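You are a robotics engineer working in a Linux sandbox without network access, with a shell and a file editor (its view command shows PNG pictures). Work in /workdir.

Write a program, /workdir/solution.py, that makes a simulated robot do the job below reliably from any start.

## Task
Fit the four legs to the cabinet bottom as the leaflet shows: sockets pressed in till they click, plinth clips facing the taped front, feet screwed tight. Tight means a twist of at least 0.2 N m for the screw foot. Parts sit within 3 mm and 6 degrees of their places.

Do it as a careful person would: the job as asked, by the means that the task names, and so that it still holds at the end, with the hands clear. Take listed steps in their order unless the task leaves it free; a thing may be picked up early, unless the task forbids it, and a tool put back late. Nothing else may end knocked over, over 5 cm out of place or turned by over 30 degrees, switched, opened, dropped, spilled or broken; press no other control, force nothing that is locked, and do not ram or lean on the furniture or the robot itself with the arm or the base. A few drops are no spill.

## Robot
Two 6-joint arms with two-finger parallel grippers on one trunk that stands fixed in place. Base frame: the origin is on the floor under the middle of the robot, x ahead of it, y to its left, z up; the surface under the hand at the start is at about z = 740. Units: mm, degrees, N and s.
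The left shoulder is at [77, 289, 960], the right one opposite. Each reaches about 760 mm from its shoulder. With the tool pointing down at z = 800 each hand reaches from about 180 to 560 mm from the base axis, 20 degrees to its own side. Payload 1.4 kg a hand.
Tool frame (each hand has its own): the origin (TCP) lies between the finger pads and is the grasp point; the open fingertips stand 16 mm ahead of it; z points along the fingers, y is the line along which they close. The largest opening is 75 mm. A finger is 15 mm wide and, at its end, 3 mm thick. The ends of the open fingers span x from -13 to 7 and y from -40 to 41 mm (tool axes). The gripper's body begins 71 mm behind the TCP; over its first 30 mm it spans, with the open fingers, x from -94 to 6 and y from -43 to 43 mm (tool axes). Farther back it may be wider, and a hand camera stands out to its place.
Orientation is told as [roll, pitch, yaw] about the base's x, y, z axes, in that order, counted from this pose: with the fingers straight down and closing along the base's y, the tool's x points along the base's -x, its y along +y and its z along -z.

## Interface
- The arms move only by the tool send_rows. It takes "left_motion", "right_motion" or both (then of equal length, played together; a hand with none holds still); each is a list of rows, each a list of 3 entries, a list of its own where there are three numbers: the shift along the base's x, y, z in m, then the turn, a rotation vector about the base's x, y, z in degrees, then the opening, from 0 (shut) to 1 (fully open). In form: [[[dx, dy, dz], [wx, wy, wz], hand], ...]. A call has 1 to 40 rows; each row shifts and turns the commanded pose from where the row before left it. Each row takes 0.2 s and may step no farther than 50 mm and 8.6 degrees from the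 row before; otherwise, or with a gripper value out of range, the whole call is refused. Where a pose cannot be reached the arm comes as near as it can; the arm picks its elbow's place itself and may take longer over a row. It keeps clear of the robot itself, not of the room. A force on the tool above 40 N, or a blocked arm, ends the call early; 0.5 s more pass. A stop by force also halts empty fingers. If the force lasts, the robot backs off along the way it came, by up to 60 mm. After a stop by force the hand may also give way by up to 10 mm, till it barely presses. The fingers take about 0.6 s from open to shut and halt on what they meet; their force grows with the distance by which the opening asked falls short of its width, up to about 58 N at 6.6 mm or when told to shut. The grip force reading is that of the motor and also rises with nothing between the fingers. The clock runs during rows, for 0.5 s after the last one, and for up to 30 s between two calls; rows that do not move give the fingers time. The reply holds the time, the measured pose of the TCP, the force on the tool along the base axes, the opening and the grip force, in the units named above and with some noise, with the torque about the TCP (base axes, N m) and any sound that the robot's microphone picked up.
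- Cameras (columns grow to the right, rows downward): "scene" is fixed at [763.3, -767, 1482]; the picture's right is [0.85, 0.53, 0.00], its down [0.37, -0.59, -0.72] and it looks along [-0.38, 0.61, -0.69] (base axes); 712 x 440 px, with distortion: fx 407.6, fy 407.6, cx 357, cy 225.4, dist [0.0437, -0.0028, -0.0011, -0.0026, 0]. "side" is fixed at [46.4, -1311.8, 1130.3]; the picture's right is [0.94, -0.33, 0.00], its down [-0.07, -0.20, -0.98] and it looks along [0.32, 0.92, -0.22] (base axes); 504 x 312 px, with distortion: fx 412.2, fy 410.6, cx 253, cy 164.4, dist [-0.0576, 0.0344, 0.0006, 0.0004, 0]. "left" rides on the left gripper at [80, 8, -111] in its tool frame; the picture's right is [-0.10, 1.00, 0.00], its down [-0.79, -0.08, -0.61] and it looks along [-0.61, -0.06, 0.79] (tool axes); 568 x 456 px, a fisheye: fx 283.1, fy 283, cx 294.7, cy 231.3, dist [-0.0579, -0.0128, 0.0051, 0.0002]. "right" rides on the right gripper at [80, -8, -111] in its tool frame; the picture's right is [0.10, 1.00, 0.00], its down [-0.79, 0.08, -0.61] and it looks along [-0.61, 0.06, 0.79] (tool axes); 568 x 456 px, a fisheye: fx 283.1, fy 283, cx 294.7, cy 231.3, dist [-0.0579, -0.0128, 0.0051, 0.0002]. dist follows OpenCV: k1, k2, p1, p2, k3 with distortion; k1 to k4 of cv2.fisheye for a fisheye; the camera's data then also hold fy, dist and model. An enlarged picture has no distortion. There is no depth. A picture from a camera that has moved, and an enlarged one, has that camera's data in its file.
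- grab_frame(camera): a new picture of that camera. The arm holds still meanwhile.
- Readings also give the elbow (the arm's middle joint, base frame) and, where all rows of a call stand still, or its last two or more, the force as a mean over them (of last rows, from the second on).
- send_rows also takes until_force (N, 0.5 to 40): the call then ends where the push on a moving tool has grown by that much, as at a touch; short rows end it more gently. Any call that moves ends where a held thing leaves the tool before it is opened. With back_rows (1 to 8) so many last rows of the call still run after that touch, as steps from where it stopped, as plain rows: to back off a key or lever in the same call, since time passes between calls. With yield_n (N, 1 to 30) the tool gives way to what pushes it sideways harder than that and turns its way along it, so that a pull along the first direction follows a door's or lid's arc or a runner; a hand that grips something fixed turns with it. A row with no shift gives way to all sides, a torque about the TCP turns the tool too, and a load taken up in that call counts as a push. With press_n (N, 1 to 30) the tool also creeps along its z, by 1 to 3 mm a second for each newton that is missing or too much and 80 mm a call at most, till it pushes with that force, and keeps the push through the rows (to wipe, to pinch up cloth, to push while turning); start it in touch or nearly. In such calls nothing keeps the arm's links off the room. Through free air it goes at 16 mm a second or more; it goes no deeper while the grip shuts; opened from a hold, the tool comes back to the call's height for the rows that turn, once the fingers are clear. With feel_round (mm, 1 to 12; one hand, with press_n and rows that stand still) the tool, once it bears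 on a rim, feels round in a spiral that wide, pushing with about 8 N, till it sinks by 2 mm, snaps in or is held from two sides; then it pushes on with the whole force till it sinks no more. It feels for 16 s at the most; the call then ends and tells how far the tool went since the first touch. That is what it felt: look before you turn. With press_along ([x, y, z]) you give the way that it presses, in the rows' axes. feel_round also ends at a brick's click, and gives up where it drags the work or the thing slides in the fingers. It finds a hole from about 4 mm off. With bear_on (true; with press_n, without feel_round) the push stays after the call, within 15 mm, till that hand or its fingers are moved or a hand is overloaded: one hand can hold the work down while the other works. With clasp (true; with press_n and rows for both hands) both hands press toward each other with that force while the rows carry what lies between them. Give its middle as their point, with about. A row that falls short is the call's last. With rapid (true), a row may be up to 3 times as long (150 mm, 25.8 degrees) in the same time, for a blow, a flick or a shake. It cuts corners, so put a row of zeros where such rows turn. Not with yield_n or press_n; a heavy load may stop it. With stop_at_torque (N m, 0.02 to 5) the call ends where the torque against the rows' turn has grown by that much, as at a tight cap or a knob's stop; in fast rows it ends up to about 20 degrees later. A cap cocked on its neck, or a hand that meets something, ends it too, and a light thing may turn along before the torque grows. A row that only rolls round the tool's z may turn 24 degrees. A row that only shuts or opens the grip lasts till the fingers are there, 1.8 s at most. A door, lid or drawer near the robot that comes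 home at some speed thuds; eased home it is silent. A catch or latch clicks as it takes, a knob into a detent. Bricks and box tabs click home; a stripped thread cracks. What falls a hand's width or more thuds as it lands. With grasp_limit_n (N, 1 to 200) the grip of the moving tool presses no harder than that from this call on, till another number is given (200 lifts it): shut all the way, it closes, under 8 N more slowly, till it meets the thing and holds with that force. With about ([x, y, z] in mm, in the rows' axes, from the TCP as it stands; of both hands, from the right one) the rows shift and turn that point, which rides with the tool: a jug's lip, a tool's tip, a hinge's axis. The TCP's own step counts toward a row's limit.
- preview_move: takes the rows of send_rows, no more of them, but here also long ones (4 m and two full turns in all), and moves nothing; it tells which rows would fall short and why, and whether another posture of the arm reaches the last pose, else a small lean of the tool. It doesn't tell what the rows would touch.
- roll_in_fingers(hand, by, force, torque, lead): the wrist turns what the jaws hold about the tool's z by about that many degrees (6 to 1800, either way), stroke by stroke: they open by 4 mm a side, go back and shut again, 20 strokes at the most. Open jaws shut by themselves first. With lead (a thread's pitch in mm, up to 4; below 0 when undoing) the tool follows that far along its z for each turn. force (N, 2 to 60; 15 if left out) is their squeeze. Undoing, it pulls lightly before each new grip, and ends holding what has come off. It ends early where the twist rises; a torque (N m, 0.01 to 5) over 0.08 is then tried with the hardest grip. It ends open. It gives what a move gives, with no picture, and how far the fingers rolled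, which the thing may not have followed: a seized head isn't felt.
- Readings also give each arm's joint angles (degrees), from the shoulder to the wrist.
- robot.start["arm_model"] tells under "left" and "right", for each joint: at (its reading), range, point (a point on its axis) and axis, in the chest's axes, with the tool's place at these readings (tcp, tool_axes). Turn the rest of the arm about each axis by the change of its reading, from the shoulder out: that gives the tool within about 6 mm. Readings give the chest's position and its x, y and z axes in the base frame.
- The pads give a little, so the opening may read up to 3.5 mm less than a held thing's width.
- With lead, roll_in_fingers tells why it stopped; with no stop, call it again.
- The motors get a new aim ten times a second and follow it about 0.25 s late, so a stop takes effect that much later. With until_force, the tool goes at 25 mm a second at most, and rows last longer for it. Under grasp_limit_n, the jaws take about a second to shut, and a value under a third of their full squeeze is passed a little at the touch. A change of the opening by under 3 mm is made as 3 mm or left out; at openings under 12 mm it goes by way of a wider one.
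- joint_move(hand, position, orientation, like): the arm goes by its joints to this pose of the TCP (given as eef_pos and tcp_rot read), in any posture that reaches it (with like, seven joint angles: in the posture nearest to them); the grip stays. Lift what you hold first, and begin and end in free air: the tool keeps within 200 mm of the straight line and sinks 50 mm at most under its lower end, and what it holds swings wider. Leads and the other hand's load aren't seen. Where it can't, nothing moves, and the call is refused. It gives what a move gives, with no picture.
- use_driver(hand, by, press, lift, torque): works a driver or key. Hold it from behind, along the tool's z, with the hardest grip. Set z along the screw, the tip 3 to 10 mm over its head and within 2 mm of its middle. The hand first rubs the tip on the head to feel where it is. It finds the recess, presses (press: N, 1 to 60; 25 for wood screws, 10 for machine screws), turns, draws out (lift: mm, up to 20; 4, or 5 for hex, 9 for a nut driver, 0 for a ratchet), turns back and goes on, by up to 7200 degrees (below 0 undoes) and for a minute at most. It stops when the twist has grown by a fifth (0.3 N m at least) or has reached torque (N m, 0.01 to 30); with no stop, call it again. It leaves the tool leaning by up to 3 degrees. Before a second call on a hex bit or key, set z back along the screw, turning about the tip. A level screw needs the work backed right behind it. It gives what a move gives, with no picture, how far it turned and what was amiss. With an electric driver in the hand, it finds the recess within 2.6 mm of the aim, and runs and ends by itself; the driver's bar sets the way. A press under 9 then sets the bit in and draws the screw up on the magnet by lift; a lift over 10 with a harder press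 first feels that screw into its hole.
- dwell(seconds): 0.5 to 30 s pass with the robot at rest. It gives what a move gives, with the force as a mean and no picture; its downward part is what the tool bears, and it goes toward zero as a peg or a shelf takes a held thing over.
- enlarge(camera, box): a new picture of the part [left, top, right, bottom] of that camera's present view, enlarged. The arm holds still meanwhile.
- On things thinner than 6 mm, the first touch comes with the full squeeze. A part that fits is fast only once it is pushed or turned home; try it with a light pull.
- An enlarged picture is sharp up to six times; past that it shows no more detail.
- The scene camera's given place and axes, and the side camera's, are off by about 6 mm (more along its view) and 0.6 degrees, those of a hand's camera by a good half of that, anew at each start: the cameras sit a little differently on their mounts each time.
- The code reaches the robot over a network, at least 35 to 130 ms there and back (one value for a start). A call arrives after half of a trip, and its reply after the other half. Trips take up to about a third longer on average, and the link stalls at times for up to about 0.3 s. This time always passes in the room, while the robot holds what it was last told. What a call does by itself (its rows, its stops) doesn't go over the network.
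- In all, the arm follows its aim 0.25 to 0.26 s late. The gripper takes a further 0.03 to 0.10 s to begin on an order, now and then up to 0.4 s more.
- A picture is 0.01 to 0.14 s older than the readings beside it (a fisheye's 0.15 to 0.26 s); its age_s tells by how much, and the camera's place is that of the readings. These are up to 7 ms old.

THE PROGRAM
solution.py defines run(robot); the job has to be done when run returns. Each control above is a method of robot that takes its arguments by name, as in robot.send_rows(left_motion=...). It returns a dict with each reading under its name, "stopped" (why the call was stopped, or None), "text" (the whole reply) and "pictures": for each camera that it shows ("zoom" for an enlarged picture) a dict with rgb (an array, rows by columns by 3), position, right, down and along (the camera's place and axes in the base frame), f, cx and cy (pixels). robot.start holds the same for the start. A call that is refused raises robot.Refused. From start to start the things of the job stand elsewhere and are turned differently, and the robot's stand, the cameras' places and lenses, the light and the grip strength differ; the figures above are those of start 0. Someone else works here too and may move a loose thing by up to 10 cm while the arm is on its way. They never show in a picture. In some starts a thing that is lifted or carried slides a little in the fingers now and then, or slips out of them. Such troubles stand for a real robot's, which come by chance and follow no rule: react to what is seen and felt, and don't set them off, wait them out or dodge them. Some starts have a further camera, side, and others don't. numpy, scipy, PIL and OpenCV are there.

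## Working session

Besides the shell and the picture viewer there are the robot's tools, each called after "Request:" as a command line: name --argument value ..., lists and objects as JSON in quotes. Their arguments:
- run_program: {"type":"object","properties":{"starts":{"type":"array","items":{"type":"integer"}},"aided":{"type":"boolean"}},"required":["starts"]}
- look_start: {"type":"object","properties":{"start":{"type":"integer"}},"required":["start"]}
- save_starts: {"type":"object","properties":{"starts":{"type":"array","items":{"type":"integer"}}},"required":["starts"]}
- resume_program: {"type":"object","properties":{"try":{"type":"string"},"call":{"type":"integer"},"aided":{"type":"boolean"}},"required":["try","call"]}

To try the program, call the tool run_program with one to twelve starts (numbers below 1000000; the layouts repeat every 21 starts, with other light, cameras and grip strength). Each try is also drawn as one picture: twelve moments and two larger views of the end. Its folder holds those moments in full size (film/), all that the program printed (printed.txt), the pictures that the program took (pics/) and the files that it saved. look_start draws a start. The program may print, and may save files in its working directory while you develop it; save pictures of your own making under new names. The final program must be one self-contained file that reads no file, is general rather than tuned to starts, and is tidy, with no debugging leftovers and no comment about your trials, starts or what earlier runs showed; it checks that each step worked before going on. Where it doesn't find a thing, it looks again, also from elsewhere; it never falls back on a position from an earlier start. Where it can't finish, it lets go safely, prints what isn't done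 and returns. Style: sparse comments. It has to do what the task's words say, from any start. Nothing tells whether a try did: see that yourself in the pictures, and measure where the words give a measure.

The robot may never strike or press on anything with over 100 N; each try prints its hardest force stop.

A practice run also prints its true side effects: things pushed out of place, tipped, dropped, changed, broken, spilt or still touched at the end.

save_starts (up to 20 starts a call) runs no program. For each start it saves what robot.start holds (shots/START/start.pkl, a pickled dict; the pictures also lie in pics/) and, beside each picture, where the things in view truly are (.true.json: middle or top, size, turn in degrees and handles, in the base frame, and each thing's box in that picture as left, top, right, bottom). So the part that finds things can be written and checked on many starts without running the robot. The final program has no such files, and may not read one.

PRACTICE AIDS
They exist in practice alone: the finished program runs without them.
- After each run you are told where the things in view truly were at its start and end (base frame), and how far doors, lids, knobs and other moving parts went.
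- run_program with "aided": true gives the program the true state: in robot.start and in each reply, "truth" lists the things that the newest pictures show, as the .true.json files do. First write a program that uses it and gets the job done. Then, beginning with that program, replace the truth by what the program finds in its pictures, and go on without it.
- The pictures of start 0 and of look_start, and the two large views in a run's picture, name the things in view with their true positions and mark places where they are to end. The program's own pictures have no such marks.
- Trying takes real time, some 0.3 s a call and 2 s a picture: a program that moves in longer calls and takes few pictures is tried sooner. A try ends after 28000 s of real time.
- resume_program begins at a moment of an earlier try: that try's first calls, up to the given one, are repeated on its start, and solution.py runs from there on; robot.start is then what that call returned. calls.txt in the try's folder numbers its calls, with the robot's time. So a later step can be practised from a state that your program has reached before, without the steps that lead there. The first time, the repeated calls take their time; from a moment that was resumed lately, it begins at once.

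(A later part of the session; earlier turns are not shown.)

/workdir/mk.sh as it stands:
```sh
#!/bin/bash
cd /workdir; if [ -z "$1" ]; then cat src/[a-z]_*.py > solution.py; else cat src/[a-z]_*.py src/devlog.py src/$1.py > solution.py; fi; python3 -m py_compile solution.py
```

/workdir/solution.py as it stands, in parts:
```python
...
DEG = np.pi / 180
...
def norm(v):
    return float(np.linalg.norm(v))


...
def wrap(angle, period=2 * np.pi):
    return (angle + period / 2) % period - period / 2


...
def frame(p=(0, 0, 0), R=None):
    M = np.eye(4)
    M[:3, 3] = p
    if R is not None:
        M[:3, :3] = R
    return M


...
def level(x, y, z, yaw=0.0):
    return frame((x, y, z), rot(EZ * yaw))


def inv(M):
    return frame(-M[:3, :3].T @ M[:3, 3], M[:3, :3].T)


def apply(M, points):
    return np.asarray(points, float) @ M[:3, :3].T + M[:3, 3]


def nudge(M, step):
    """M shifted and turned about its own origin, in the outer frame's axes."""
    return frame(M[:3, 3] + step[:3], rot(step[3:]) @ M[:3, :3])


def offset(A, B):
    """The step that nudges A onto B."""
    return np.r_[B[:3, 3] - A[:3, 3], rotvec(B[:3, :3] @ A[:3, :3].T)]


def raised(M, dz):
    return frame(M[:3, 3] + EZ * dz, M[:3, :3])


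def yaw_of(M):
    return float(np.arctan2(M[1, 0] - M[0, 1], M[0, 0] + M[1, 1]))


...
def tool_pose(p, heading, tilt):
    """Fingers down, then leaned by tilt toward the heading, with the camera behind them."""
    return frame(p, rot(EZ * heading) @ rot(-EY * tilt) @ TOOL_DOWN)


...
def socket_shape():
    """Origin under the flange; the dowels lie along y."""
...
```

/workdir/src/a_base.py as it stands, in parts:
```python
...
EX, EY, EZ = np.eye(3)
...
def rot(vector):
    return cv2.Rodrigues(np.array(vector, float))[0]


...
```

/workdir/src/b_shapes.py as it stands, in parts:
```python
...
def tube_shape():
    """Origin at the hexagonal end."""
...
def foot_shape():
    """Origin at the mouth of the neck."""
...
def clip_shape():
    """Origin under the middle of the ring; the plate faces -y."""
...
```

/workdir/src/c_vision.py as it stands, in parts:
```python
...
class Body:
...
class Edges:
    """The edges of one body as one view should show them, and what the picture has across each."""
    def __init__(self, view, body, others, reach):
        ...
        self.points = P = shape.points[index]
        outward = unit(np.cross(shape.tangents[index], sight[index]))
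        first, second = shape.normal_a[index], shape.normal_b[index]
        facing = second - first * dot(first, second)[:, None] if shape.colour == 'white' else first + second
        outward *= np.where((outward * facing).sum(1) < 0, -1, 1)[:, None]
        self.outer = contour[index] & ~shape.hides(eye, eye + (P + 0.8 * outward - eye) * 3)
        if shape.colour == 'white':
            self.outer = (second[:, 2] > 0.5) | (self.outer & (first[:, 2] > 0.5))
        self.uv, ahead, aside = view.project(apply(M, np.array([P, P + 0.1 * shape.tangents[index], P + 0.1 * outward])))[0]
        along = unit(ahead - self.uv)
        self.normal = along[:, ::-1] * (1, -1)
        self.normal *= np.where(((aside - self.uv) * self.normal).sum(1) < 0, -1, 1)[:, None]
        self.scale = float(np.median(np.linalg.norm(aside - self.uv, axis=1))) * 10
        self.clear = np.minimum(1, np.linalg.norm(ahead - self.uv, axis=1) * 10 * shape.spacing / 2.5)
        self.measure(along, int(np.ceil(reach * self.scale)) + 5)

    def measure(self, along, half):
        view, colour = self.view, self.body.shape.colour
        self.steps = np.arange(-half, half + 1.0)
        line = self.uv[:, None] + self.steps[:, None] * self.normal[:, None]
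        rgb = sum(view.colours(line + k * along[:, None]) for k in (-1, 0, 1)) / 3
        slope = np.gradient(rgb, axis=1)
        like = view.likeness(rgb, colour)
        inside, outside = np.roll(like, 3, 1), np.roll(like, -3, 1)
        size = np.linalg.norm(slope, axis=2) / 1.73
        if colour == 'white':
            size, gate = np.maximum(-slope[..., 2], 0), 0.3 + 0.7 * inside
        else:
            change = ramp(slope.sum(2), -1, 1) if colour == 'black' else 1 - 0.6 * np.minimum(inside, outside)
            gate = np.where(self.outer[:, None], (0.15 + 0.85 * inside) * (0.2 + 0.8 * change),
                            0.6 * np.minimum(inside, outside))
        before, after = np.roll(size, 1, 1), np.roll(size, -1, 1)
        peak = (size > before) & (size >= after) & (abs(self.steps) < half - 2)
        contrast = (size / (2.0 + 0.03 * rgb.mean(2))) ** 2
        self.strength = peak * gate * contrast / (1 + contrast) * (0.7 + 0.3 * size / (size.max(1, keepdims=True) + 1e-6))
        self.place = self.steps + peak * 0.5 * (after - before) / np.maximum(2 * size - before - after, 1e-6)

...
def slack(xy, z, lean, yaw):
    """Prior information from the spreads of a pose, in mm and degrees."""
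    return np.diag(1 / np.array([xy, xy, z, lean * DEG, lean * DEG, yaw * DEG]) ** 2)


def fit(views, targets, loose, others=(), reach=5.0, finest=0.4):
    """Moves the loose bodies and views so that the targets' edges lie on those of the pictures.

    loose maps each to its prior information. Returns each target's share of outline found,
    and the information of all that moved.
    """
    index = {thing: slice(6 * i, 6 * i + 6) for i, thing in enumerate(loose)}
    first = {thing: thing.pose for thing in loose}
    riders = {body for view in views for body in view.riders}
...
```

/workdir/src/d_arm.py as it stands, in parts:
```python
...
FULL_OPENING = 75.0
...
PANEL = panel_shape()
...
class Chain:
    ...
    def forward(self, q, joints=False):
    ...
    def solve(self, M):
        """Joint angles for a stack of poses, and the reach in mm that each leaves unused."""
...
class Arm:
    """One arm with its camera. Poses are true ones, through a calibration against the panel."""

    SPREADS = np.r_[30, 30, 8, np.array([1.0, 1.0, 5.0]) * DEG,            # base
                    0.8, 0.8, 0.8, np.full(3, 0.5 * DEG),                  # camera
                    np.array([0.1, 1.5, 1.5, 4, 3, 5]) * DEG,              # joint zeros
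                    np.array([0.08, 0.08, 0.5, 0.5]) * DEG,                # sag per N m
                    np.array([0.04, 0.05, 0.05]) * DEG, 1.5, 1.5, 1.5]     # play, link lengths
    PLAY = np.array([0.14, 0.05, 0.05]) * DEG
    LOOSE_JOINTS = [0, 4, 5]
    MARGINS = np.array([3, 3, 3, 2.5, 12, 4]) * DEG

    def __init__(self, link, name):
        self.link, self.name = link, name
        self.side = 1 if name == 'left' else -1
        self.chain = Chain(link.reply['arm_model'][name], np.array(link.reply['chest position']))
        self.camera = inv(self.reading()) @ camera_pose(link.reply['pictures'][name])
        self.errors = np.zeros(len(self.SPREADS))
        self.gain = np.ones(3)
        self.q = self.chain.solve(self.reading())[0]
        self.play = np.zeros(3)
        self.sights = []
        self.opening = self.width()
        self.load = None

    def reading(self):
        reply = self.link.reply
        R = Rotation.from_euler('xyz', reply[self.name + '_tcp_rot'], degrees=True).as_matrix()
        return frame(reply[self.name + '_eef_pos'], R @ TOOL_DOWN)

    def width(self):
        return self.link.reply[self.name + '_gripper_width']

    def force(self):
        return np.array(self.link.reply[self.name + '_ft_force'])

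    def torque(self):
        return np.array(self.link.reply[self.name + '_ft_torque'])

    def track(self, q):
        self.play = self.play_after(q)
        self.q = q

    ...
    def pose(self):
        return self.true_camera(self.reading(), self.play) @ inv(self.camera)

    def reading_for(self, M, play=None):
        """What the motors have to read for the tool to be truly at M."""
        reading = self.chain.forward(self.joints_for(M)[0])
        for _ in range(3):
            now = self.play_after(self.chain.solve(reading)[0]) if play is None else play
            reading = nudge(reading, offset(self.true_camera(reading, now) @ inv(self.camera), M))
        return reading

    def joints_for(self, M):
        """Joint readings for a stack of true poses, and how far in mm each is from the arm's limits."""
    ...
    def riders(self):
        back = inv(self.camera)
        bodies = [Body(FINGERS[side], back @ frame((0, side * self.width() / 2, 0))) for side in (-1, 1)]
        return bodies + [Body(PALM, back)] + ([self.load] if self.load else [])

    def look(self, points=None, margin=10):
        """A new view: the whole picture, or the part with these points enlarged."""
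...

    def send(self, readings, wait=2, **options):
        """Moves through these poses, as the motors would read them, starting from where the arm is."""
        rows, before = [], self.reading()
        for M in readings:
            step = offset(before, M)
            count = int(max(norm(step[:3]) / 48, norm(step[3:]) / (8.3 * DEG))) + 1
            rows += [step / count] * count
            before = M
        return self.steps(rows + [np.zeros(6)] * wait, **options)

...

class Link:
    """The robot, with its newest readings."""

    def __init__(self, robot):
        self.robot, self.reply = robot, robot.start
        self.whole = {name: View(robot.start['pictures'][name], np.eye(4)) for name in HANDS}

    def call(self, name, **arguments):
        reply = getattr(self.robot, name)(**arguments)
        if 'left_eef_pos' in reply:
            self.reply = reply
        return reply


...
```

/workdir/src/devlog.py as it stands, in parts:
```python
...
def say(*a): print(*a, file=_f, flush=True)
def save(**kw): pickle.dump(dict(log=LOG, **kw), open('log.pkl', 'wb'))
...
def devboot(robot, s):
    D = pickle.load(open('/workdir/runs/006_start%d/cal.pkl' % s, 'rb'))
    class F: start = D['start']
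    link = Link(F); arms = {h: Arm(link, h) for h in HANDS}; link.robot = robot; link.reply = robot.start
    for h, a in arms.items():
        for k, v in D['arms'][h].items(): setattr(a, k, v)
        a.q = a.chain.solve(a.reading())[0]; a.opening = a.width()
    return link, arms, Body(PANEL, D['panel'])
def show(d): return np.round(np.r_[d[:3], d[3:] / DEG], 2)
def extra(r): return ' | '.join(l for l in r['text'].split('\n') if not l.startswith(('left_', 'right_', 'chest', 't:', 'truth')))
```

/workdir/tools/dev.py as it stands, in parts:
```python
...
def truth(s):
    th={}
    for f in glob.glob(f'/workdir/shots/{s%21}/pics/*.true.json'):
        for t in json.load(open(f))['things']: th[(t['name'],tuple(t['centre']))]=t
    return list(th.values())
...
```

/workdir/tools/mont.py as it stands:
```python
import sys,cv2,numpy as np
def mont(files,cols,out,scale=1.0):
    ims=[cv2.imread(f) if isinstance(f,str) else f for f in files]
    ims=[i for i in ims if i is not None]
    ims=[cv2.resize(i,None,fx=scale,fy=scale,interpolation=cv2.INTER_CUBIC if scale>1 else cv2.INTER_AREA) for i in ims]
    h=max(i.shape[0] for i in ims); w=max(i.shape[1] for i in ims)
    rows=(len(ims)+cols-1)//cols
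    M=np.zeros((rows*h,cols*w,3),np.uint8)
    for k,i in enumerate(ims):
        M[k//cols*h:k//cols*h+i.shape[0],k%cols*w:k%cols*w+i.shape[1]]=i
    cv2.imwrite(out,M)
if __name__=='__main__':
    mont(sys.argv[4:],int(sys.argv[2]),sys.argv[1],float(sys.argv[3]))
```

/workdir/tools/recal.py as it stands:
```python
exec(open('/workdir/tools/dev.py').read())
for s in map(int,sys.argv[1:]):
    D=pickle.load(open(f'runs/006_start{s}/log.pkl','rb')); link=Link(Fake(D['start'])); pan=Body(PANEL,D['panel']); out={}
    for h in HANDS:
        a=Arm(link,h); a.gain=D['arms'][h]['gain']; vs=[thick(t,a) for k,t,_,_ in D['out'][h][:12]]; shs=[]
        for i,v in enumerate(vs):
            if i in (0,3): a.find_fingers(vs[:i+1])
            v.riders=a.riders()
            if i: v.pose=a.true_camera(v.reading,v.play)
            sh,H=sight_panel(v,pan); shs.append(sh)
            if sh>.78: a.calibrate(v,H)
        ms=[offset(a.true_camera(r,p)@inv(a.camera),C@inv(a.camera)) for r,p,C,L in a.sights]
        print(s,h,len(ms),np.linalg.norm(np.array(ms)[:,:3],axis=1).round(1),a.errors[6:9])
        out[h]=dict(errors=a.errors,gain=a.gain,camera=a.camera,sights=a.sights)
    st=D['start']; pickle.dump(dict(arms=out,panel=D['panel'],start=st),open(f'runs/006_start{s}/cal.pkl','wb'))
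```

```bash
cd /workdir
python3 - <<'E'
s=open('src/d_arm.py').read()
a=s.index("    def send(self, readings"); b=s.index("class Link")
s=s[:a]+'''    def drive(self, path, wait=2, **options):
        """Commands these joint angles, one a row."""
        steps = []
        for q in path:
            step = offset(self.chain.forward(self.command), self.chain.forward(q))
            count = int(max(norm(step[:3]) / 48, norm(step[3:]) / (8.3 * DEG))) + 1
            steps += [step / count] * count
            self.command = q
        steps += [np.zeros(6)] * wait
        grip = float(np.clip(self.opening / FULL_OPENING, 0, 1))
        for start in range(0, len(steps), 40):
            rows = [[(step[:3] / 1000).tolist(), (step[3:] / DEG).tolist(), grip] for step in steps[start:start + 40]]
            reply = self.link.call('send_rows', **{self.name + '_motion': rows}, **options)
            if reply['stopped']:
                break
        q = self.chain.solve(self.reading())[0]
        if len(path) > 2:
            self.track(q - (path[-1] - path[-3]))
        self.track(q)
        if reply['stopped']:
            self.command, self.lag, self.heading = self.q, np.zeros(6), np.zeros(6)
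        return reply

    def follow(self, path, wait=2, **options):
        """Moves freely through these joint readings, leading each joint by its friction."""
        commands, before = [], self.q
        for q in path:
            heading = np.clip(self.heading + (q - before) / (0.03 * DEG), -1, 1)
            self.lag = self.lag + self.FRICTION * (heading - self.heading)
            self.heading, before = heading, q
            commands.append(q + self.lag)
        reply = self.drive(commands, wait, **options)
        self.lag = np.clip(self.command - self.q, -self.MOST_LAG, self.MOST_LAG)
        return reply

    def sweep(self, path, pace=1.0, **options):
        """Follows a list of joint readings smoothly."""
        path = np.array([self.q] + list(path))
        dense = np.vstack([np.linspace(a, b, 8, endpoint=False) for a, b in zip(path, path[1:])] + [path[-1:]])
        poses = [self.chain.forward(q) for q in dense]
        gaps = [offset(a, b) for a, b in zip(poses, poses[1:])]
        length = np.r_[0, np.cumsum([max(norm(g[:3]) / 32, norm(g[3:]) / (6.5 * DEG), 1e-6) for g in gaps])] / pace
        count = int(length[-1]) + 3
        speed = np.minimum(1, np.minimum(np.arange(count) + 1, count - np.arange(count)) / 2.5)
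        marks = np.cumsum(speed) / speed.sum() * length[-1]
        return self.follow(np.array([np.interp(marks, length, column) for column in dense.T]).T, **options)

    def line(self, M, speed):
        start = self.chain.forward(self.q)
        step = offset(start, self.reading_for(M))
        count = int(max(norm(step[:3]) / speed, norm(step[3:]) / (5 * DEG))) + 1
        return self.chain.solve(np.array([nudge(start, step * (i + 1) / count) for i in range(count)]))[0]

    def glide(self, M, speed=12.0, **options):
        """Moves the tool straight to M, at about speed mm a row."""
        return self.follow(self.line(M, speed), **options)

    def jacobian(self, point):
        """How a point of the tool moves, and the tool turns, with each joint."""
        M, P, A = self.chain.forward(self.q, True)
        return np.c_[np.cross(A, apply(M, point) - P), A].T

    def settle(self, M, point=(0, 0, 0), within=0.5, height=1.5, tries=8):
        """Corrects until this point of the tool is where M has it; returns what is left."""
        for attempt in range(tries + 1):
            now = self.pose()
            miss, twist = apply(M, point) - apply(now, point), offset(now, M)[3:]
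            straight = norm(twist) < 0.8 * DEG
            if attempt == tries or (norm(miss[:2]) < within and abs(miss[2]) < height and straight):
                return miss
            J = self.jacobian(point)
            step = np.r_[np.linalg.solve(J[:3, :3], miss), 0, 0, 0] if straight else np.linalg.solve(J, np.r_[miss, twist])
            step[abs(step) * np.linalg.norm(J[:3] + 100 * J[3:], axis=0) < 0.25] = 0
            self.follow([self.q + step])

    def bear(self, force, point, torque=(0, 0, 0), q=None, rows=4, wait=2):
        """Leads the joints by as much as makes this point of the tool push with a force (N) and a torque (N m)."""
        lead = self.jacobian(point).T @ np.r_[np.asarray(force) / 1000, torque] / self.STIFFNESS
        goal = (self.q if q is None else q) + self.lag + lead
        return self.drive(np.linspace(self.command, goal, rows + 1)[1:], wait)

    def grip(self, width, wait=3, **options):
        self.opening = width
        return self.drive([], wait, **options)


'''+s[b:]
s=s.replace("    LOOSE_JOINTS =","    STIFFNESS = np.array([80.0, 80, 80, 10, 10, 10])\n    FRICTION = np.array([0.12, 0.42, 0.2, 0.26, 0.26, 0.22]) * DEG\n    MOST_LAG = np.array([0.6, 1.5, 1.5, 1.5, 1.0, 1.0]) * DEG\n    LOOSE_JOINTS =")
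s=s.replace('''        self.q = self.chain.solve(self.reading())[0]
        self.play''','''        self.q = self.command = self.chain.solve(self.reading())[0]
        self.lag, self.heading = np.zeros(6), np.zeros(6)
        self.play''')
open('src/d_arm.py','w').write(s)
s=open('src/c_vision.py').read()
s=s.replace('''def fit(views''','''def slack_along(R, shifts, turns):
    """The same, for spreads along and about the axes of R."""
    axes = np.kron(np.eye(2), R)
    return axes @ np.diag(1 / np.r_[shifts, np.array(turns) * DEG] ** 2) @ axes.T


def fit(views''')
open('src/c_vision.py','w').write(s)
s=open('src/devlog.py').read()
s=s.replace("a.q = a.chain.solve(a.reading())[0];","a.q = a.command = a.chain.solve(a.reading())[0];")
s+='''
def overlay(view,bodies,others=(),scale=1,gamma=0.7):
    im=(255*(view.raw[:,:,::-1]/255.)**gamma).astype(np.uint8)
    im=cv2.resize(im,None,fx=scale,fy=scale,interpolation=cv2.INTER_CUBIC)
    for b in bodies:
        e=Edges(view,b,[o for o in list(bodies)+list(others) if o not in view.riders],1)
        for u,o in zip(e.uv,e.outer) if e.count else ():
            x,y=np.rint((u+.5)*scale-.5).astype(int); im[max(y,0):y+2,max(x,0):x+2]=(0,255,0) if o else (255,0,255)
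    return im
SNAP=[0]
def snap(tag,view,bodies,others=()):
    SNAP[0]+=1; cv2.imwrite('s%03d_%s.jpg'%(SNAP[0],tag),overlay(view,bodies,others,1 if view.model!='fisheye' else 1.5))
'''
s=s.replace("if not l.startswith(('left_', 'right_', 'chest', 't:', 'truth'))","if not l.startswith(('left_', 'right_', 'chest', 't:', 'truth', 'left joints', 'right joints'))")
open('src/devlog.py','w').write(s)
E
cat > src/e5.py <<'E'
SOCKET = socket_shape()
def run(robot):
    link, arms, panel = devboot(robot, 0); a = arms['left']; W = panel.pose @ inv(level(453, 1, 758, 175 * DEG))
    def go(M): return a.sweep([a.joints_for(M)[0]])
    def st(tag, r=None):
        L = inv(P.pose) @ a.pose() @ a.camera @ a.load.pose
        say(tag, 't%.1f' % link.reply['t'], show(offset(level(*leg, 0, yaw), L)), 'F', np.array(link.reply.get('left_mean force', a.force())), 'w', a.width(), extra(r) if r else '')
    for xy, leg, tilt in (((452, 367), (92, -104), 0), ((549, 382), (-92, -104), 30)):
        part = Body(SOCKET, W @ level(*xy, 761, -81 * DEG))
        G = tool_pose((0, 0, 21 if tilt == 0 else 18), 90 * DEG, tilt * DEG) @ frame((3, 0, 0))
        a.opening = 56; go(raised(part.pose @ G, 120)); a.glide(raised(part.pose @ G, 45))
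        v = a.look(apply(part.pose, SOCKET.corners)); p0 = part.pose
        sh, _ = fit([v], [part], {part: slack(5, 1, 1, 10)}, reach=6); say('seen', sh[part], show(offset(p0, part.pose))); snap('see', v, [part])
        M = part.pose @ G; a.glide(raised(M, 8)); say(a.settle(raised(M, 8), within=1), link.reply['t']); a.glide(M, 5); say('at', show(offset(a.pose(), M)))
        p = a.pose(); r = a.grip(0, 5); say('grip', a.width(), link.reply['left_grip_force'], show(offset(p, a.pose())), extra(r))
        a.load = Body(SOCKET, inv(a.pose() @ a.camera) @ part.pose)
        a.glide(raised(M, 80)); P = Body(PANEL, panel.pose)
        yaw = min((0, np.pi), key=lambda y: abs(wrap(yaw_of(panel.pose @ level(*leg, 0, y) @ G) + (90 if tilt else 70) * DEG - np.pi)) * (1 if tilt == 0 else 1))
        opts = [(a.joints_for(panel.pose @ level(*leg, 0, y) @ G)[1], y) for y in (0, np.pi)]; say(opts); yaw = max(opts)[1]
        def goal(h): return P.pose @ level(*leg, h, yaw) @ inv(a.camera @ a.load.pose)
        go(goal(90)); a.glide(goal(25))
        v = a.look(apply(a.pose() @ a.camera @ a.load.pose, SOCKET.corners)); p0 = a.load.pose
        sh, _ = fit([v], [a.load], {a.load: slack_along(inv(a.camera)[:3, :3], (2, 1, 2), (1.5, 4, 1.5))}, reach=4)
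        say('held', sh[a.load], show(offset(a.camera @ p0, a.camera @ a.load.pose))); snap('held', v, [a.load] + v.riders[:2])
        point = (a.camera @ a.load.pose @ (0, 0, -10, 1))[:3]
        a.glide(goal(16), 5); say(a.settle(goal(15), point), link.reply['t'])
        v = a.look(); sh, _ = fit([v], [P], {P: slack(3, 1, .2, .5)}, reach=4); say('panel', sh[P], show(offset(panel.pose, P.pose))); snap('panel', v, [P, a.load])
        say(a.settle(goal(13), point), link.reply['t']); st('hover')
        lag = a.lag
        for h in (10, 7, 3): r = a.glide(goal(h), 2); st('dn%d' % h, r)
        for F in (4, 8, 12, 16, 20, 25, 30):
            r = a.bear((0, 0, -F), point); st('F%d' % F, r)
            if r['stopped'] or 'click' in r['text']: break
        r = a.bear((0, 0, -2), point); st('relax', r)
        v = a.look(apply(a.pose() @ a.camera @ a.load.pose, SOCKET.corners)); snap('after', v, [a.load])
        a.bear((0, 0, 0), point); p = a.pose(); a.grip(56); a.load = None; say('open', show(offset(p, a.pose()))); a.glide(raised(p, 60))
        done = Body(SOCKET, P.pose @ level(*leg, 0, yaw)); p0 = done.pose; v = a.look(apply(p0, SOCKET.corners))
        sh, _ = fit([v], [done], {done: slack(2, 5, 3, 3)}, reach=6); say('done', sh[done], show(offset(p0, done.pose))); snap('done', v, [done])
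        a.glide(raised(p, 130))
    save()
E
./mk.sh e5
```

```text
(no output)
```

Request:
resume_program --try "006_start0" --call 72

```text
start 0: the program ran to its end; ended at 261 s after 71 calls; force stops 0; side effects: none; picture: runs/010_start0/film.png
truly, at the start (base frame, mm): bottom panel middle [453.0, 1.0, 749.0], turned 175.0 degrees; leg tube middle [432.0, -347.0, 797.0], turned -41.0 degrees; leg tube middle [278.0, -217.0, 788.0], turned -80.0 degrees; leg tube middle [639.0, -334.0, 756.0], turned -91.0 degrees; leg tube middle [651.0, -264.0, 756.0], turned 79.0 degrees; plinth clip middle [359.0, 352.0, 759.0], turned -81.0 degrees; plinth clip middle [373.0, 258.0, 759.0], turned -81.0 degrees; leg socket middle [549.0, 382.0, 770.0], turned -81.0 degrees; leg socket middle [564.0, 288.0, 770.0], turned -81.0 degrees; leg socket middle [452.0, 367.0, 770.0], turned -81.0 degrees; leg socket middle [461.0, 257.0, 770.0], turned 50.0 degrees; screw foot middle [306.0, -317.0, 771.0], turned 141.0 degrees; screw foot middle [391.0, -449.0, 764.0], turned -176.0 degrees; screw foot middle [504.0, -322.0, 771.0], turned 105.0 degrees; screw foot middle [526.0, -501.0, 762.0], turned -140.0 degrees; socket board middle [469.0, 309.0, 750.0], turned -81.0 degrees
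truly, at the end (base frame, mm): bottom panel middle [453.0, 1.0, 749.0], turned 176.0 degrees; leg tube middle [432.0, -347.0, 797.0], turned -41.0 degrees; leg tube middle [278.0, -217.0, 788.0], turned -80.0 degrees; leg tube middle [639.0, -334.0, 756.0], turned -91.0 degrees; leg tube middle [651.0, -264.0, 756.0], turned 79.0 degrees; plinth clip middle [359.0, 352.0, 759.0], turned -81.0 degrees; plinth clip middle [373.0, 258.0, 759.0], turned -81.0 degrees; leg socket middle [552.0, 97.0, 767.0], turned 175.0 degrees; leg socket middle [564.0, 288.0, 770.0], turned -81.0 degrees; leg socket middle [369.0, 112.0, 767.0], turned 176.0 degrees; leg socket middle [461.0, 257.0, 770.0], turned 50.0 degrees; screw foot middle [306.0, -317.0, 771.0], turned 141.0 degrees; screw foot middle [391.0, -449.0, 764.0], turned -176.0 degrees; screw foot middle [504.0, -322.0, 771.0], turned 105.0 degrees; screw foot middle [526.0, -501.0, 762.0], turned -140.0 degrees; socket board middle [469.0, 309.0, 750.0], turned -81.0 degrees
```

```bash
cd /workdir && cat runs/010_start0/dev.txt | cut -c1-260; python3 tools/mont.py v/a.png 4 0.75 $(ls runs/010_start0/s*.jpg | grep -v panel)
```

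```text
seen 0.8526665241357905 [ 3.14  1.68  0.53  0.2  -0.43 -0.47]
[0.88 0.48 0.16] 155.6
at [-0.12 -0.64  0.22 -0.25 -0.   -0.02]
grip 37.1 58.3 [-0.05  0.17 -1.7  -0.03 -0.01 -0.36] 
[(np.float64(84.94614508237993), 0), (np.float64(11.961204350520822), 3.141592653589793)]
held 0.43285083132745883 [ 0.43  1.14 -0.75  0.02  0.6   0.25]
[-0.4   0.2   1.09] 172.1
panel 0.9637094749531847 [ 0.47 -0.71  0.11  0.09  0.01  0.19]
[ 0.23  0.41 -0.93] 178.1
hover t178.1 [ 0.17  0.45 13.93 -0.07  0.   -0.06] F [ 1.73 -1.89 -1.01] w 37.1 
dn10 t179.4 [ 0.42 -1.02 10.1  -0.19 -0.28 -0.05] F [-1.8   0.92  0.67] w 37.1 
dn7 t181.0 [ 0.23 -0.79  9.22 -0.09 -0.19 -0.05] F [0.2 1.  2.3] w 37.1 
dn3 t182.7 [ 0.27 -0.46  7.77 -0.61  0.29 -0.03] F [0.2  0.53 5.01] w 37.1 
F4 t184.5 [ 0.71 -0.39  5.74 -0.46  0.32 -0.11] F [-2.29  1.39  8.02] w 37.1 
F8 t186.2 [ 1.04 -0.23  4.46 -0.36  0.31 -0.05] F [ 0.1  -0.32 12.86] w 37.1 
F12 t188.0 [ 1.33  0.06  3.27 -0.27  0.21 -0.12] F [-0.79  0.45 16.41] w 37.1 
F16 t189.8 [ 1.97  0.64 -0.53 -0.08  0.   -0.17] F [ 0.73  0.3  18.54] w 37.1 heard: snap
F20 t191.5 [ 2.59  1.09 -1.18  0.21 -0.2  -0.27] F [-0.27  0.09 24.33] w 37.1 
F25 t193.3 [ 4.6  -0.09 -2.72  0.09 -0.59 -0.26] F [-0.81  0.61 28.55] w 37.1 
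F30 t195.0 [ 6.91 -1.34 -6.26 -0.02 -0.89 -0.24] F [ 2.03 -1.73 33.41] w 37.1 
relax t196.8 [ 1.45  0.97 -0.15  0.39  0.35 -0.21] F [ 2.22 -1.84  9.04] w 37.1 
open [ 6.32 -1.89  0.74 -0.19 -1.59 -0.22]
done 0.5595023886594933 [-0.37 -0.6  -0.39 -0.84 -0.62 -0.4 ]
seen 0.943457464931523 [ 2.11  0.92  1.44  0.21 -0.3  -0.36]
[ 0.02  0.44 -0.12] 213.6
at [ 0.22  0.66  0.83  0.09 -0.41  0.13]
grip 50.7 57.9 [ 0.39  0.18 -0.35  0.02 -0.4  -0.1 ] 
[(np.float64(5.877392718399733), 0), (np.float64(-46.955569607933285), 3.141592653589793)]
held 0.25987543553630943 [ 1.18 -0.26  0.01  0.96  2.36  0.21]
[-0.    0.35 -0.77] 233.3
panel 0.6699929225361488 [-0.31  0.1   0.2  -0.13 -0.15 -0.09]
[-0.07  0.28  0.21] 234.6
hover t234.6 [-0.21  0.23 12.79  0.21 -0.59  0.21] F [-2.89  0.64  0.04] w 50.7 
dn10 t235.9 [-0.33 -1.29  9.2  -0.23 -0.26 -0.16] F [ 7.35 -1.17 -0.47] w 50.7 
dn7 t237.3 [-0.16 -1.18  8.95 -0.07  0.2   0.04] F [ 7.53 -1.13 -0.2 ] w 50.7 
dn3 t239.1 [-0.07 -0.92  8.46 -0.05  0.01  0.44] F [-0.51  1.79  2.88] w 50.7 
F4 t240.8 [ 0.61 -1.11  6.17 -0.11 -0.19  0.38] F [1.92 1.04 5.51] w 50.7 
F8 t242.6 [ 1.23 -1.5   3.54 -0.22 -0.18 -0.1 ] F [ 3.15  0.65 10.51] w 50.7 
F12 t244.3 [ 1.8  -2.16  1.89 -0.43 -0.34 -0.19] F [ 0.97  1.29 14.6 ] w 50.7 
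F16 t246.1 [ 2.33 -2.55 -2.53 -0.53 -0.42 -0.26] F [-0.2   1.06 17.57] w 50.7 
F20 t247.8 [ 3.25 -2.61 -3.67 -0.64 -0.67 -0.3 ] F [-1.68  2.04 22.26] w 50.7 heard: snap
F25 t249.6 [ 5.47 -2.9  -5.97 -0.65 -1.   -0.28] F [ 2.65  0.57 27.82] w 50.7 
F30 t251.0 [ 1.22  1.32 -0.05  0.86 -0.35 -0.36] F [10.5 -1.6  0.3] w 50.7 stops so far: 1 | stopped in row 5 (left hand): the arm was blocked (hand on something outside); the commanded pose is now the measured one
relax t252.8 [ 1.13  0.23 -0.46  0.57 -0.08 -0.31] F [1.99 0.   4.4 ] w 50.7 stops so far: 1
open [ 0.39 -0.48  0.37 -0.29 -0.47 -0.02]
done 0.48267394747880693 [-0.94 -0.29 -0.39  4.   -0.63 -0.59]
```

View /workdir/v/a.png

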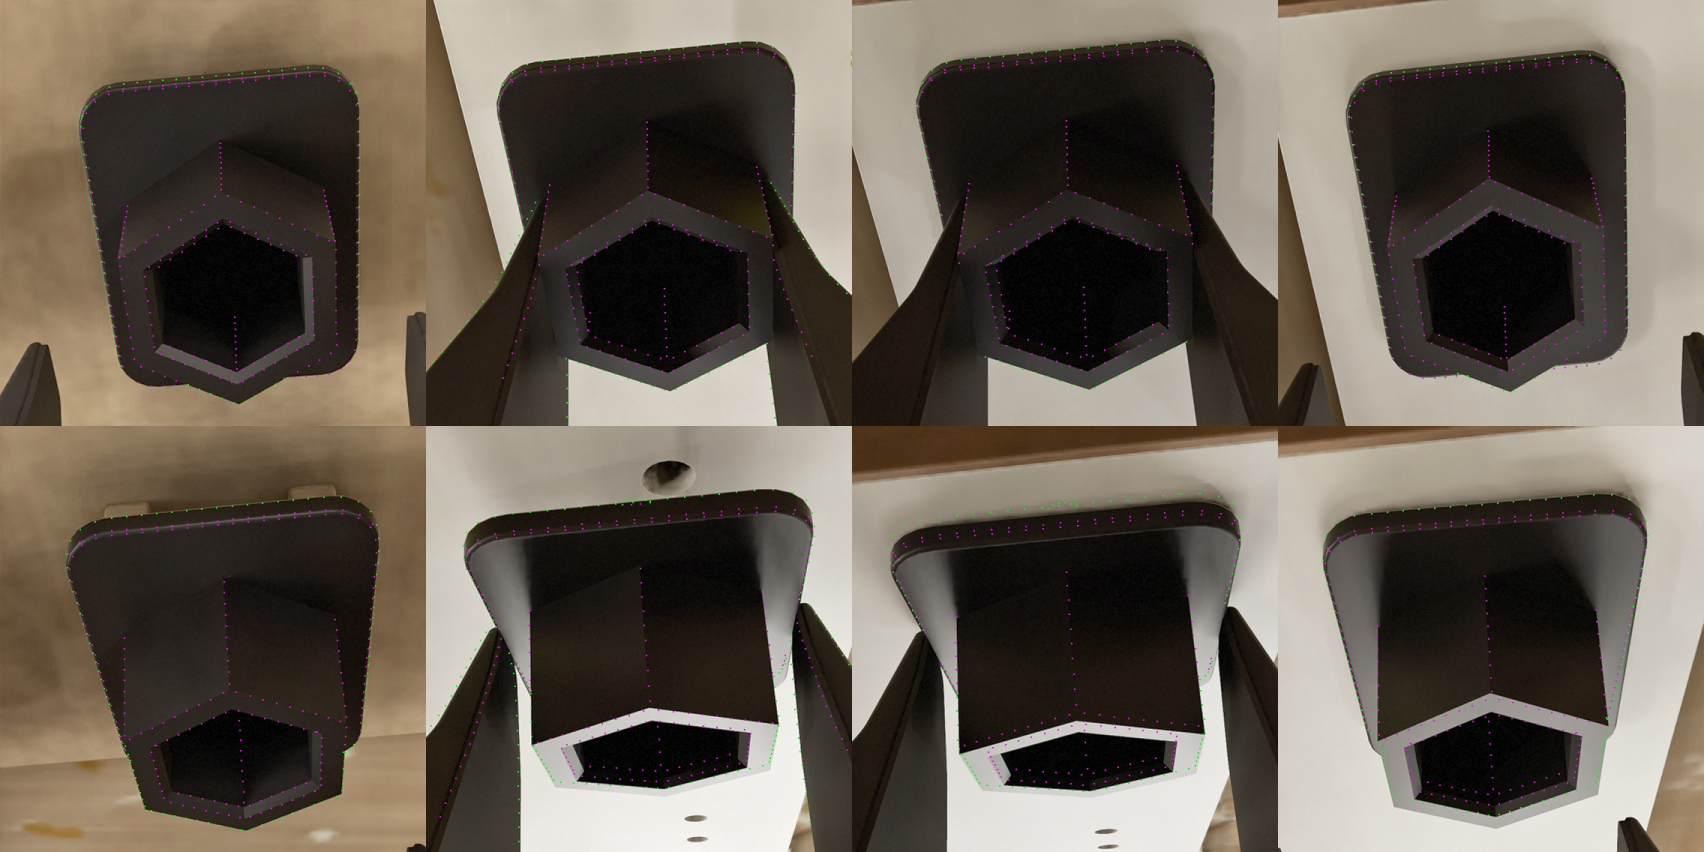

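```bash
cd /workdir && python3 - <<'E'
s=open('src/d_arm.py').read()
s=s.replace("def follow(self, path, wait=2, **options):","def follow(self, path, wait=2, free=True, **options):")
s=s.replace("(q - before) / (0.03 * DEG)","(q - before) / (0.08 * DEG)")
s=s.replace('''        self.lag = np.clip(self.command - self.q, -self.MOST_LAG, self.MOST_LAG)
''','''        if free:
            self.lag = np.clip(self.command - self.q, -self.MOST_LAG, self.MOST_LAG)
''')
open('src/d_arm.py','w').write(s)
s=open('src/c_vision.py').read()
s=s.replace('''        self.uv, ahead, aside =''','''        self.shiny = ~shape.smooth[index] & np.any([(c > 0) & (c < 0.55) & (n @ M[2, :3] > 0.7)
                                                    for c, n in ((a[index], first), (b[index], second))], 0)
        self.uv, ahead, aside =''')
s=s.replace('''                            0.6 * np.minimum(inside, outside))
''','''                            0.6 * np.minimum(inside, outside))
            if colour == 'black':
                gate[self.shiny] = np.maximum(gate, np.where(self.outer[:, None], 0.6, 0.6 * np.maximum(inside, outside)))[self.shiny]
''')
open('src/c_vision.py','w').write(s)
E
cat > src/e6.py <<'E'
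SOCKET, TUBE, CLIP, FOOT = socket_shape(), tube_shape(), clip_shape(), foot_shape()
def run(robot):
    link, arms, panel = devboot(robot, 0); W = panel.pose @ inv(level(453, 1, 758, 175 * DEG)); leg = (92, -104)
    def go(a, M): return a.sweep([a.joints_for(M)[0]])
    def park(a): go(a, tool_pose((290, a.side * 420, 980), a.side * .4, .1))
    def mean(a): return np.array(link.reply.get(a.name + '_mean force', a.force()))
    def pick(a, part, G, opening, yaw=10):
        a.opening = opening; go(a, raised(part.pose @ G, 130)); a.glide(raised(part.pose @ G, 55))
        v = a.look(apply(part.pose, part.shape.corners)); p0 = part.pose
        sh, _ = fit([v], [part], {part: slack(5, 1, 1, yaw)}, reach=6); say('seen', sh[part], show(offset(p0, part.pose))); snap('see', v, [part])
        M = frame(part.pose[:3, 3] - p0[:3, 3]) @ p0 @ G if part.shape is not CLIP else part.pose @ G
        a.glide(raised(M, 10)); say(a.settle(raised(M, 10), within=1), link.reply['t']); a.glide(M, 5); say('at', show(offset(a.pose(), M)))
        p = a.pose(); r = a.grip(0, 5); say('grip', a.width(), show(offset(p, a.pose())), extra(r))
        a.load = Body(part.shape, inv(a.pose() @ a.camera) @ part.pose); a.glide(frame((M[0, 3], M[1, 3], 960), M[:3, :3]), 20)
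    def held(a, yaw=1.5):
        v = a.look(apply(a.pose() @ a.camera @ a.load.pose, a.load.shape.corners)); p0 = a.load.pose
        sh, _ = fit([v], [a.load], {a.load: slack_along(inv(a.camera)[:3, :3], (2, 1, 2), (1.5, 4, yaw))}, reach=4)
        say('held', sh[a.load], show(offset(a.camera @ p0, a.camera @ a.load.pose))); snap('held', v, [a.load] + v.riders[:2])
    def target(a, body, others=()):
        v = a.look(apply(body.pose, body.shape.corners)); p0 = body.pose
        sh, _ = fit([v], [body], {body: slack(3, 1, .3, 2)}, others, reach=4); say('target', sh[body], show(offset(p0, body.pose))); snap('target', v, [body, a.load], others)
    def st(tag, a, T, r=None):
        say(tag, 't%.1f' % link.reply['t'], show(offset(T, a.pose() @ a.camera @ a.load.pose)), 'F', mean(a), a.torque(), 'w', a.width(), extra(r) if r else '')
    def release(a, w):
        a.bear((0, 0, 0), (0, 0, 0)); p = a.pose(); a.grip(w); a.load = None; say('open', show(offset(p, a.pose()))); return p
    park(arms['left'])
    sock = Body(SOCKET, panel.pose @ level(*leg, 0))
    a = arms['right']; part = Body(TUBE, W @ level(432, -347, 749, -41 * DEG))
    G = tool_pose((0, 0, 66), 34 * DEG, 25 * DEG) @ frame((3, 0, 0)); pick(a, part, G, 55)
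    k = max(range(6), key=lambda k: a.joints_for(sock.pose @ level(0, 0, 40, k * 60 * DEG) @ G)[1])
    def goal(h): return sock.pose @ level(0, 0, h, k * 60 * DEG) @ inv(a.camera @ a.load.pose)
    go(a, goal(110)); a.glide(goal(50)); held(a, 5); target(a, sock); point = (a.camera @ a.load.pose)[:3, 3]
    T = sock.pose @ level(0, 0, 3, k * 60 * DEG)
    a.glide(goal(33), 5); say(a.settle(goal(32), point), link.reply['t']); st('hover', a, T)
    for h in (27, 22, 12, 3, -2): r = a.glide(goal(h), 3, free=False); st('dn%d' % h, a, T, r)
    for F in (4, 8, 12, 16):
        r = a.bear((0, 0, -F), point); st('F%d' % F, a, T, r)
    a.bear((0, 0, -1), point); st('relax', a, T); p = release(a, 55); a.glide(raised(p, 70))
    tube = Body(TUBE, T); v = a.look(apply(T, TUBE.corners)); sh, _ = fit([v], [tube], {tube: slack(2, 5, 2, 3)}, [sock], reach=5)
    say('done', sh[tube], show(offset(T, tube.pose))); snap('done', v, [tube, sock]); a.glide(raised(p, 130)); park(a)
    a = arms['left']; part = Body(CLIP, W @ level(373, 258, 749, -81 * DEG) @ frame((0, 6, 0)))
    G = tool_pose((0, 0, 18), 90 * DEG, 0) @ frame((3, 0, 0)); pick(a, part, G, 60)
    def goal(h): return frame(apply(tube.pose, (0, 0, h)), panel.pose[:3, :3]) @ inv(a.camera @ a.load.pose)
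    go(a, goal(160)); a.glide(goal(118)); held(a, 5); target(a, tube, [sock]); point = (a.camera @ a.load.pose)[:3, 3]
    T = goal(24) @ a.camera @ a.load.pose
    a.glide(goal(102), 5); say(a.settle(goal(101), point), link.reply['t']); st('hover', a, T)
    for h in (92, 82, 76, 70, 55, 40, 24, 20): r = a.glide(goal(h), 4, free=False); st('dn%d' % h, a, T, r)
    for F in (4, 8):
        r = a.bear((0, 0, -F), point); st('F%d' % F, a, T, r)
    a.bear((0, 0, -1), point); st('relax', a, T); p = release(a, 60); a.glide(raised(p, 90))
    clip = Body(CLIP, T); v = a.look(apply(T, CLIP.corners)); sh, _ = fit([v], [clip], {clip: slack(2, 10, 2, 5)}, [sock, tube], reach=5)
    say('done', sh[clip], show(offset(T, clip.pose))); snap('done', v, [clip], [tube, sock]); a.glide(raised(p, 150)); park(a)
    a = arms['right']; part = Body(FOOT, W @ level(504, -322, 749, 0))
    G = tool_pose((0, 0, 43), -3 * DEG, 25 * DEG) @ frame((3, 0, 0)); pick(a, part, G, 75, .1)
    def goal(h, yaw=80): return frame(apply(tube.pose, (0, 0, h)), rot(EZ * yaw * DEG)) @ inv(a.camera @ a.load.pose)
    go(a, goal(150)); a.glide(goal(115)); held(a, .1); target(a, tube, [sock, clip]); point = (a.camera @ a.load.pose)[:3, 3]
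    T = goal(78, 0) @ a.camera @ a.load.pose
    a.glide(goal(102), 5); say(a.settle(goal(101), point), link.reply['t']); st('hover', a, T)
    for h in (95, 91, 87): r = a.glide(goal(h), 3, free=False); st('dn%d' % h, a, T, r)
    r = a.bear((0, 0, -4), point); st('F4', a, T, r)
    save(load=a.load.pose, tube=tube.pose, lag=a.lag, command=a.command)
E
./mk.sh e6
```

```text
(no output)
```

Request:
resume_program --try "010_start0" --call 71

```text
start 0: the program ran to its end; ended at 306 s after 99 calls; force stops 0; side effects: legs foot2 is still touched; picture: runs/011_start0/film.png
truly, at the start (base frame, mm): bottom panel middle [453.0, 1.0, 749.0], turned 175.0 degrees; leg tube middle [432.0, -347.0, 797.0], turned -41.0 degrees; leg tube middle [278.0, -217.0, 788.0], turned -80.0 degrees; leg tube middle [639.0, -334.0, 756.0], turned -91.0 degrees; leg tube middle [651.0, -264.0, 756.0], turned 79.0 degrees; plinth clip middle [359.0, 352.0, 759.0], turned -81.0 degrees; plinth clip middle [373.0, 258.0, 759.0], turned -81.0 degrees; leg socket middle [549.0, 382.0, 770.0], turned -81.0 degrees; leg socket middle [564.0, 288.0, 770.0], turned -81.0 degrees; leg socket middle [452.0, 367.0, 770.0], turned -81.0 degrees; leg socket middle [461.0, 257.0, 770.0], turned 50.0 degrees; screw foot middle [306.0, -317.0, 771.0], turned 141.0 degrees; screw foot middle [391.0, -449.0, 764.0], turned -176.0 degrees; screw foot middle [504.0, -322.0, 771.0], turned 105.0 degrees; screw foot middle [526.0, -501.0, 762.0], turned -140.0 degrees; socket board middle [469.0, 309.0, 750.0], turned -81.0 degrees
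truly, at the end (base frame, mm): bottom panel middle [453.0, 1.0, 749.0], turned 175.0 degrees; leg tube middle [358.0, 114.0, 806.0], turned -6.0 degrees; leg tube middle [278.0, -217.0, 788.0], turned -80.0 degrees; leg tube middle [639.0, -334.0, 756.0], turned -91.0 degrees; leg tube middle [651.0, -264.0, 756.0], turned 79.0 degrees; plinth clip middle [359.0, 352.0, 759.0], turned -81.0 degrees; plinth clip middle [357.0, 120.0, 768.0], turned 171.0 degrees; leg socket middle [549.0, 382.0, 770.0], turned -81.0 degrees; leg socket middle [564.0, 288.0, 770.0], turned -81.0 degrees; leg socket middle [452.0, 367.0, 770.0], turned -81.0 degrees; leg socket middle [461.0, 257.0, 770.0], turned 50.0 degrees; screw foot middle [306.0, -317.0, 771.0], turned 141.0 degrees; screw foot middle [391.0, -449.0, 764.0], turned -176.0 degrees; screw foot middle [358.0, 113.0, 874.0], turned -172.0 degrees; screw foot middle [526.0, -501.0, 762.0], turned -140.0 degrees; socket board middle [469.0, 309.0, 750.0], turned -81.0 degrees
```

```bash
cd /workdir && cat runs/011_start0/dev.txt | cut -c1-260; python3 tools/mont.py v/a.png 4 0.75 $(ls runs/011_start0/s*.jpg | grep -v panel); tail -2 runs/011_start0/calls.txt
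```

```text
seen 0.6205487598422126 [-1.57  1.5   1.12  0.18 -0.28  0.71]
[ 0.12  0.47 -1.23] 155.2
at [ 0.45 -1.31  0.19  0.11 -0.23 -0.28]
grip 30.7 [-0.85  1.05 -0.39  0.28 -0.02  0.35] 
held 0.5986108884997293 [-0.31  2.26  0.    0.36 -0.17  0.05]
target 0.001126543300547562 [-3.56  0.71 -0.21 -0.   -0.02  0.16]
[ 0.02 -0.02  1.2 ] 178.0
hover t178.0 [-0.03  0.03 27.8   0.21  0.    0.37] F [-3.81 -5.72 -0.64] [ 0.04  0.02 -0.04] w 30.6 
dn27 t179.4 [ 0.52 -0.57 24.53 -0.18 -0.01 -0.19] F [-0.54 -1.28  0.16] [0.04 0.   0.01] w 30.6 
dn22 t180.7 [-0.69 -1.4  18.26 -0.53  0.34 -0.02] F [0.47 0.45 0.37] [ 0.   -0.03 -0.01] w 30.6 
dn12 t182.5 [-0.4  -0.43 10.25 -0.29  0.25 -0.09] F [0.67 1.13 1.32] [-0.01  0.01  0.03] w 30.6 
dn3 t184.3 [-1.41 -1.31  0.48 -0.31  0.35 -0.13] F [-1.26 -1.84  0.59] [-0.02 -0.01 -0.02] w 30.6 
dn-2 t185.6 [-0.85 -1.4  -1.92 -0.26  0.17 -0.13] F [-1.31 -1.8   0.87] [-0.01  0.05  0.03] w 30.6 
F4 t187.4 [-1.01 -1.71 -2.61 -0.35  0.22 -0.02] F [0.81 1.74 4.8 ] [ 0.03 -0.02  0.  ] w 30.6 
F8 t189.1 [-1.69 -2.31 -3.59 -0.53  0.33  0.  ] F [1.35 2.23 8.49] [0.08 0.   0.01] w 30.6 
F12 t190.9 [-2.94 -2.9  -4.78 -0.76  0.54  0.06] F [-0.5  -0.73 12.02] [ 0.1  -0.05  0.03] w 30.6 
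F16 t192.7 [-4.74 -3.64 -5.66 -0.86  0.71  0.15] F [ 0.53  1.26 15.99] [ 0.11 -0.06  0.  ] w 30.6 
relax t194.4 [-1.71 -0.77 -2.24 -0.47 -0.07 -0.02] F [-0.36 -1.72  1.33] [ 0.05 -0.04 -0.04] w 30.6 
open [-0.16 -1.01 -1.47 -0.14 -0.08 -0.01]
done 0.873688952695082 [-0.5  -0.43 -1.5   0.36 -0.44  0.31]
seen 0.8866807517631137 [ 2.09  2.43  0.62  0.13 -0.64 -0.34]
[ 0.32 -0.74 -0.3 ] 216.7
at [ 1.09 -0.02 -0.33 -0.12 -0.32 -0.57]
grip 40.1 [ 1.26 -0.19 -0.21  0.   -0.   -0.01] 
held 0.9372005533806352 [-1.03  0.24  0.82  0.13 -3.45 -0.35]
target 0.5219954820434695 [ 0.3   0.31 -0.18 -0.    0.16  0.06]
[-0.23  0.09  0.91] 236.9
hover t236.9 [-0.17 -0.57 76.09  0.1  -0.04 -0.04] F [ 0.63 -0.7  -0.69] [-0.03  0.02  0.02] w 40.1 
dn92 t238.5 [-1.45 -0.37 68.8  -0.21  0.18  0.04] F [-0.7  -0.14  0.88] [0.01 0.01 0.01] w 40.1 
dn82 t240.0 [-1.57  0.09 59.51 -0.15  0.31  0.11] F [ 1.21 -1.    0.79] [0.   0.04 0.  ] w 40.1 
dn76 t241.4 [-1.37  0.01 53.79 -0.14  0.3   0.06] F [0.25 0.13 0.58] [ 0.    0.03 -0.04] w 40.1 
dn70 t242.8 [-1.4   0.09 47.68 -0.14  0.31  0.09] F [ 0.58 -0.08  1.09] [0.04 0.03 0.01] w 40.1 
dn55 t244.7 [-0.95 -0.14 32.23 -0.14  0.31  0.08] F [-1.12  1.07  1.1 ] [0.   0.04 0.03] w 40.1 
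dn40 t246.7 [-0.76  0.06 17.88 -0.16  0.21  0.08] F [-0.63  0.76  1.09] [0.01 0.07 0.  ] w 40.1 
dn24 t248.6 [-1.3   0.26  1.92 -0.14  0.31  0.09] F [-1.13  0.95  1.03] [ 0.03  0.01 -0.02] w 40.1 
dn20 t250.0 [-1.69  0.8  -2.65  0.11  0.56 -0.01] F [-1.52  1.19  1.2 ] [0.   0.03 0.02] w 40.1 
F4 t251.7 [-5.19  0.67 -9.18 -0.09  1.36 -0.18] F [ 0.38 -0.13  1.  ] [ 0.05  0.02 -0.02] w 40.1 
F8 t253.5 [ -7.    -0.14 -13.15  -0.39   1.92  -0.29] F [ 0.86 -0.69  7.  ] [-0.13 -0.06  0.03] w 40.1 
relax t255.3 [ -6.9    0.52 -12.59  -0.39   1.65  -0.31] F [ 1.36 -1.72  1.26] [-0.01  0.02 -0.03] w 40.1 
open [-0.71  0.91  1.34  0.43  0.13  0.04]
done 0.8341131434682791 [ -6.58   0.62 -25.48  -1.23   0.41   0.12]
seen 0.6273949788936503 [-2.11  0.2   0.66 -0.48  0.46 -0.  ]
[-0.42  0.22  0.62] 276.6
at [-0.39 -0.09 -1.03 -0.22 -0.1   0.06]
grip 55.4 [-0.01 -0.05  0.1  -0.04 -0.    0.02] 
held 0.6856981767711967 [ 0.11  0.34 -0.52 -0.26  0.24 -0.  ]
target 0.6282499383966075 [-6.95  1.79  0.19  0.01  0.32 -0.94]
[-0.17  0.48 -0.78] 299.5
hover t299.5 [ 0.18 -0.63 23.78 -0.54 -0.01 79.88] F [0.58 0.39 0.4 ] [-0.02  0.03  0.03] w 55.4 
dn95 t301.0 [-1.39 -0.2  16.9   0.17  0.21 80.34] F [1.7  2.67 1.22] [-0.04  0.05 -0.04] w 55.4 
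dn91 t302.4 [-1.3  -0.08 15.82  0.21  0.2  80.07] F [2.34 2.74 3.95] [-0.14  0.06  0.03] w 55.4 
dn87 t303.9 [-1.26  0.02 15.61  0.22  0.06 80.02] F [3.93 4.56 7.13] [-0.28  0.06  0.  ] w 55.4 
F4 t305.7 [-1.94 -1.02 14.92  0.15 -0.   80.12] F [-0.95 -0.95  4.14] [-0.02  0.02 -0.05] w 55.4 
169 303.9 s send_rows
170 305.7 s send_rows
```

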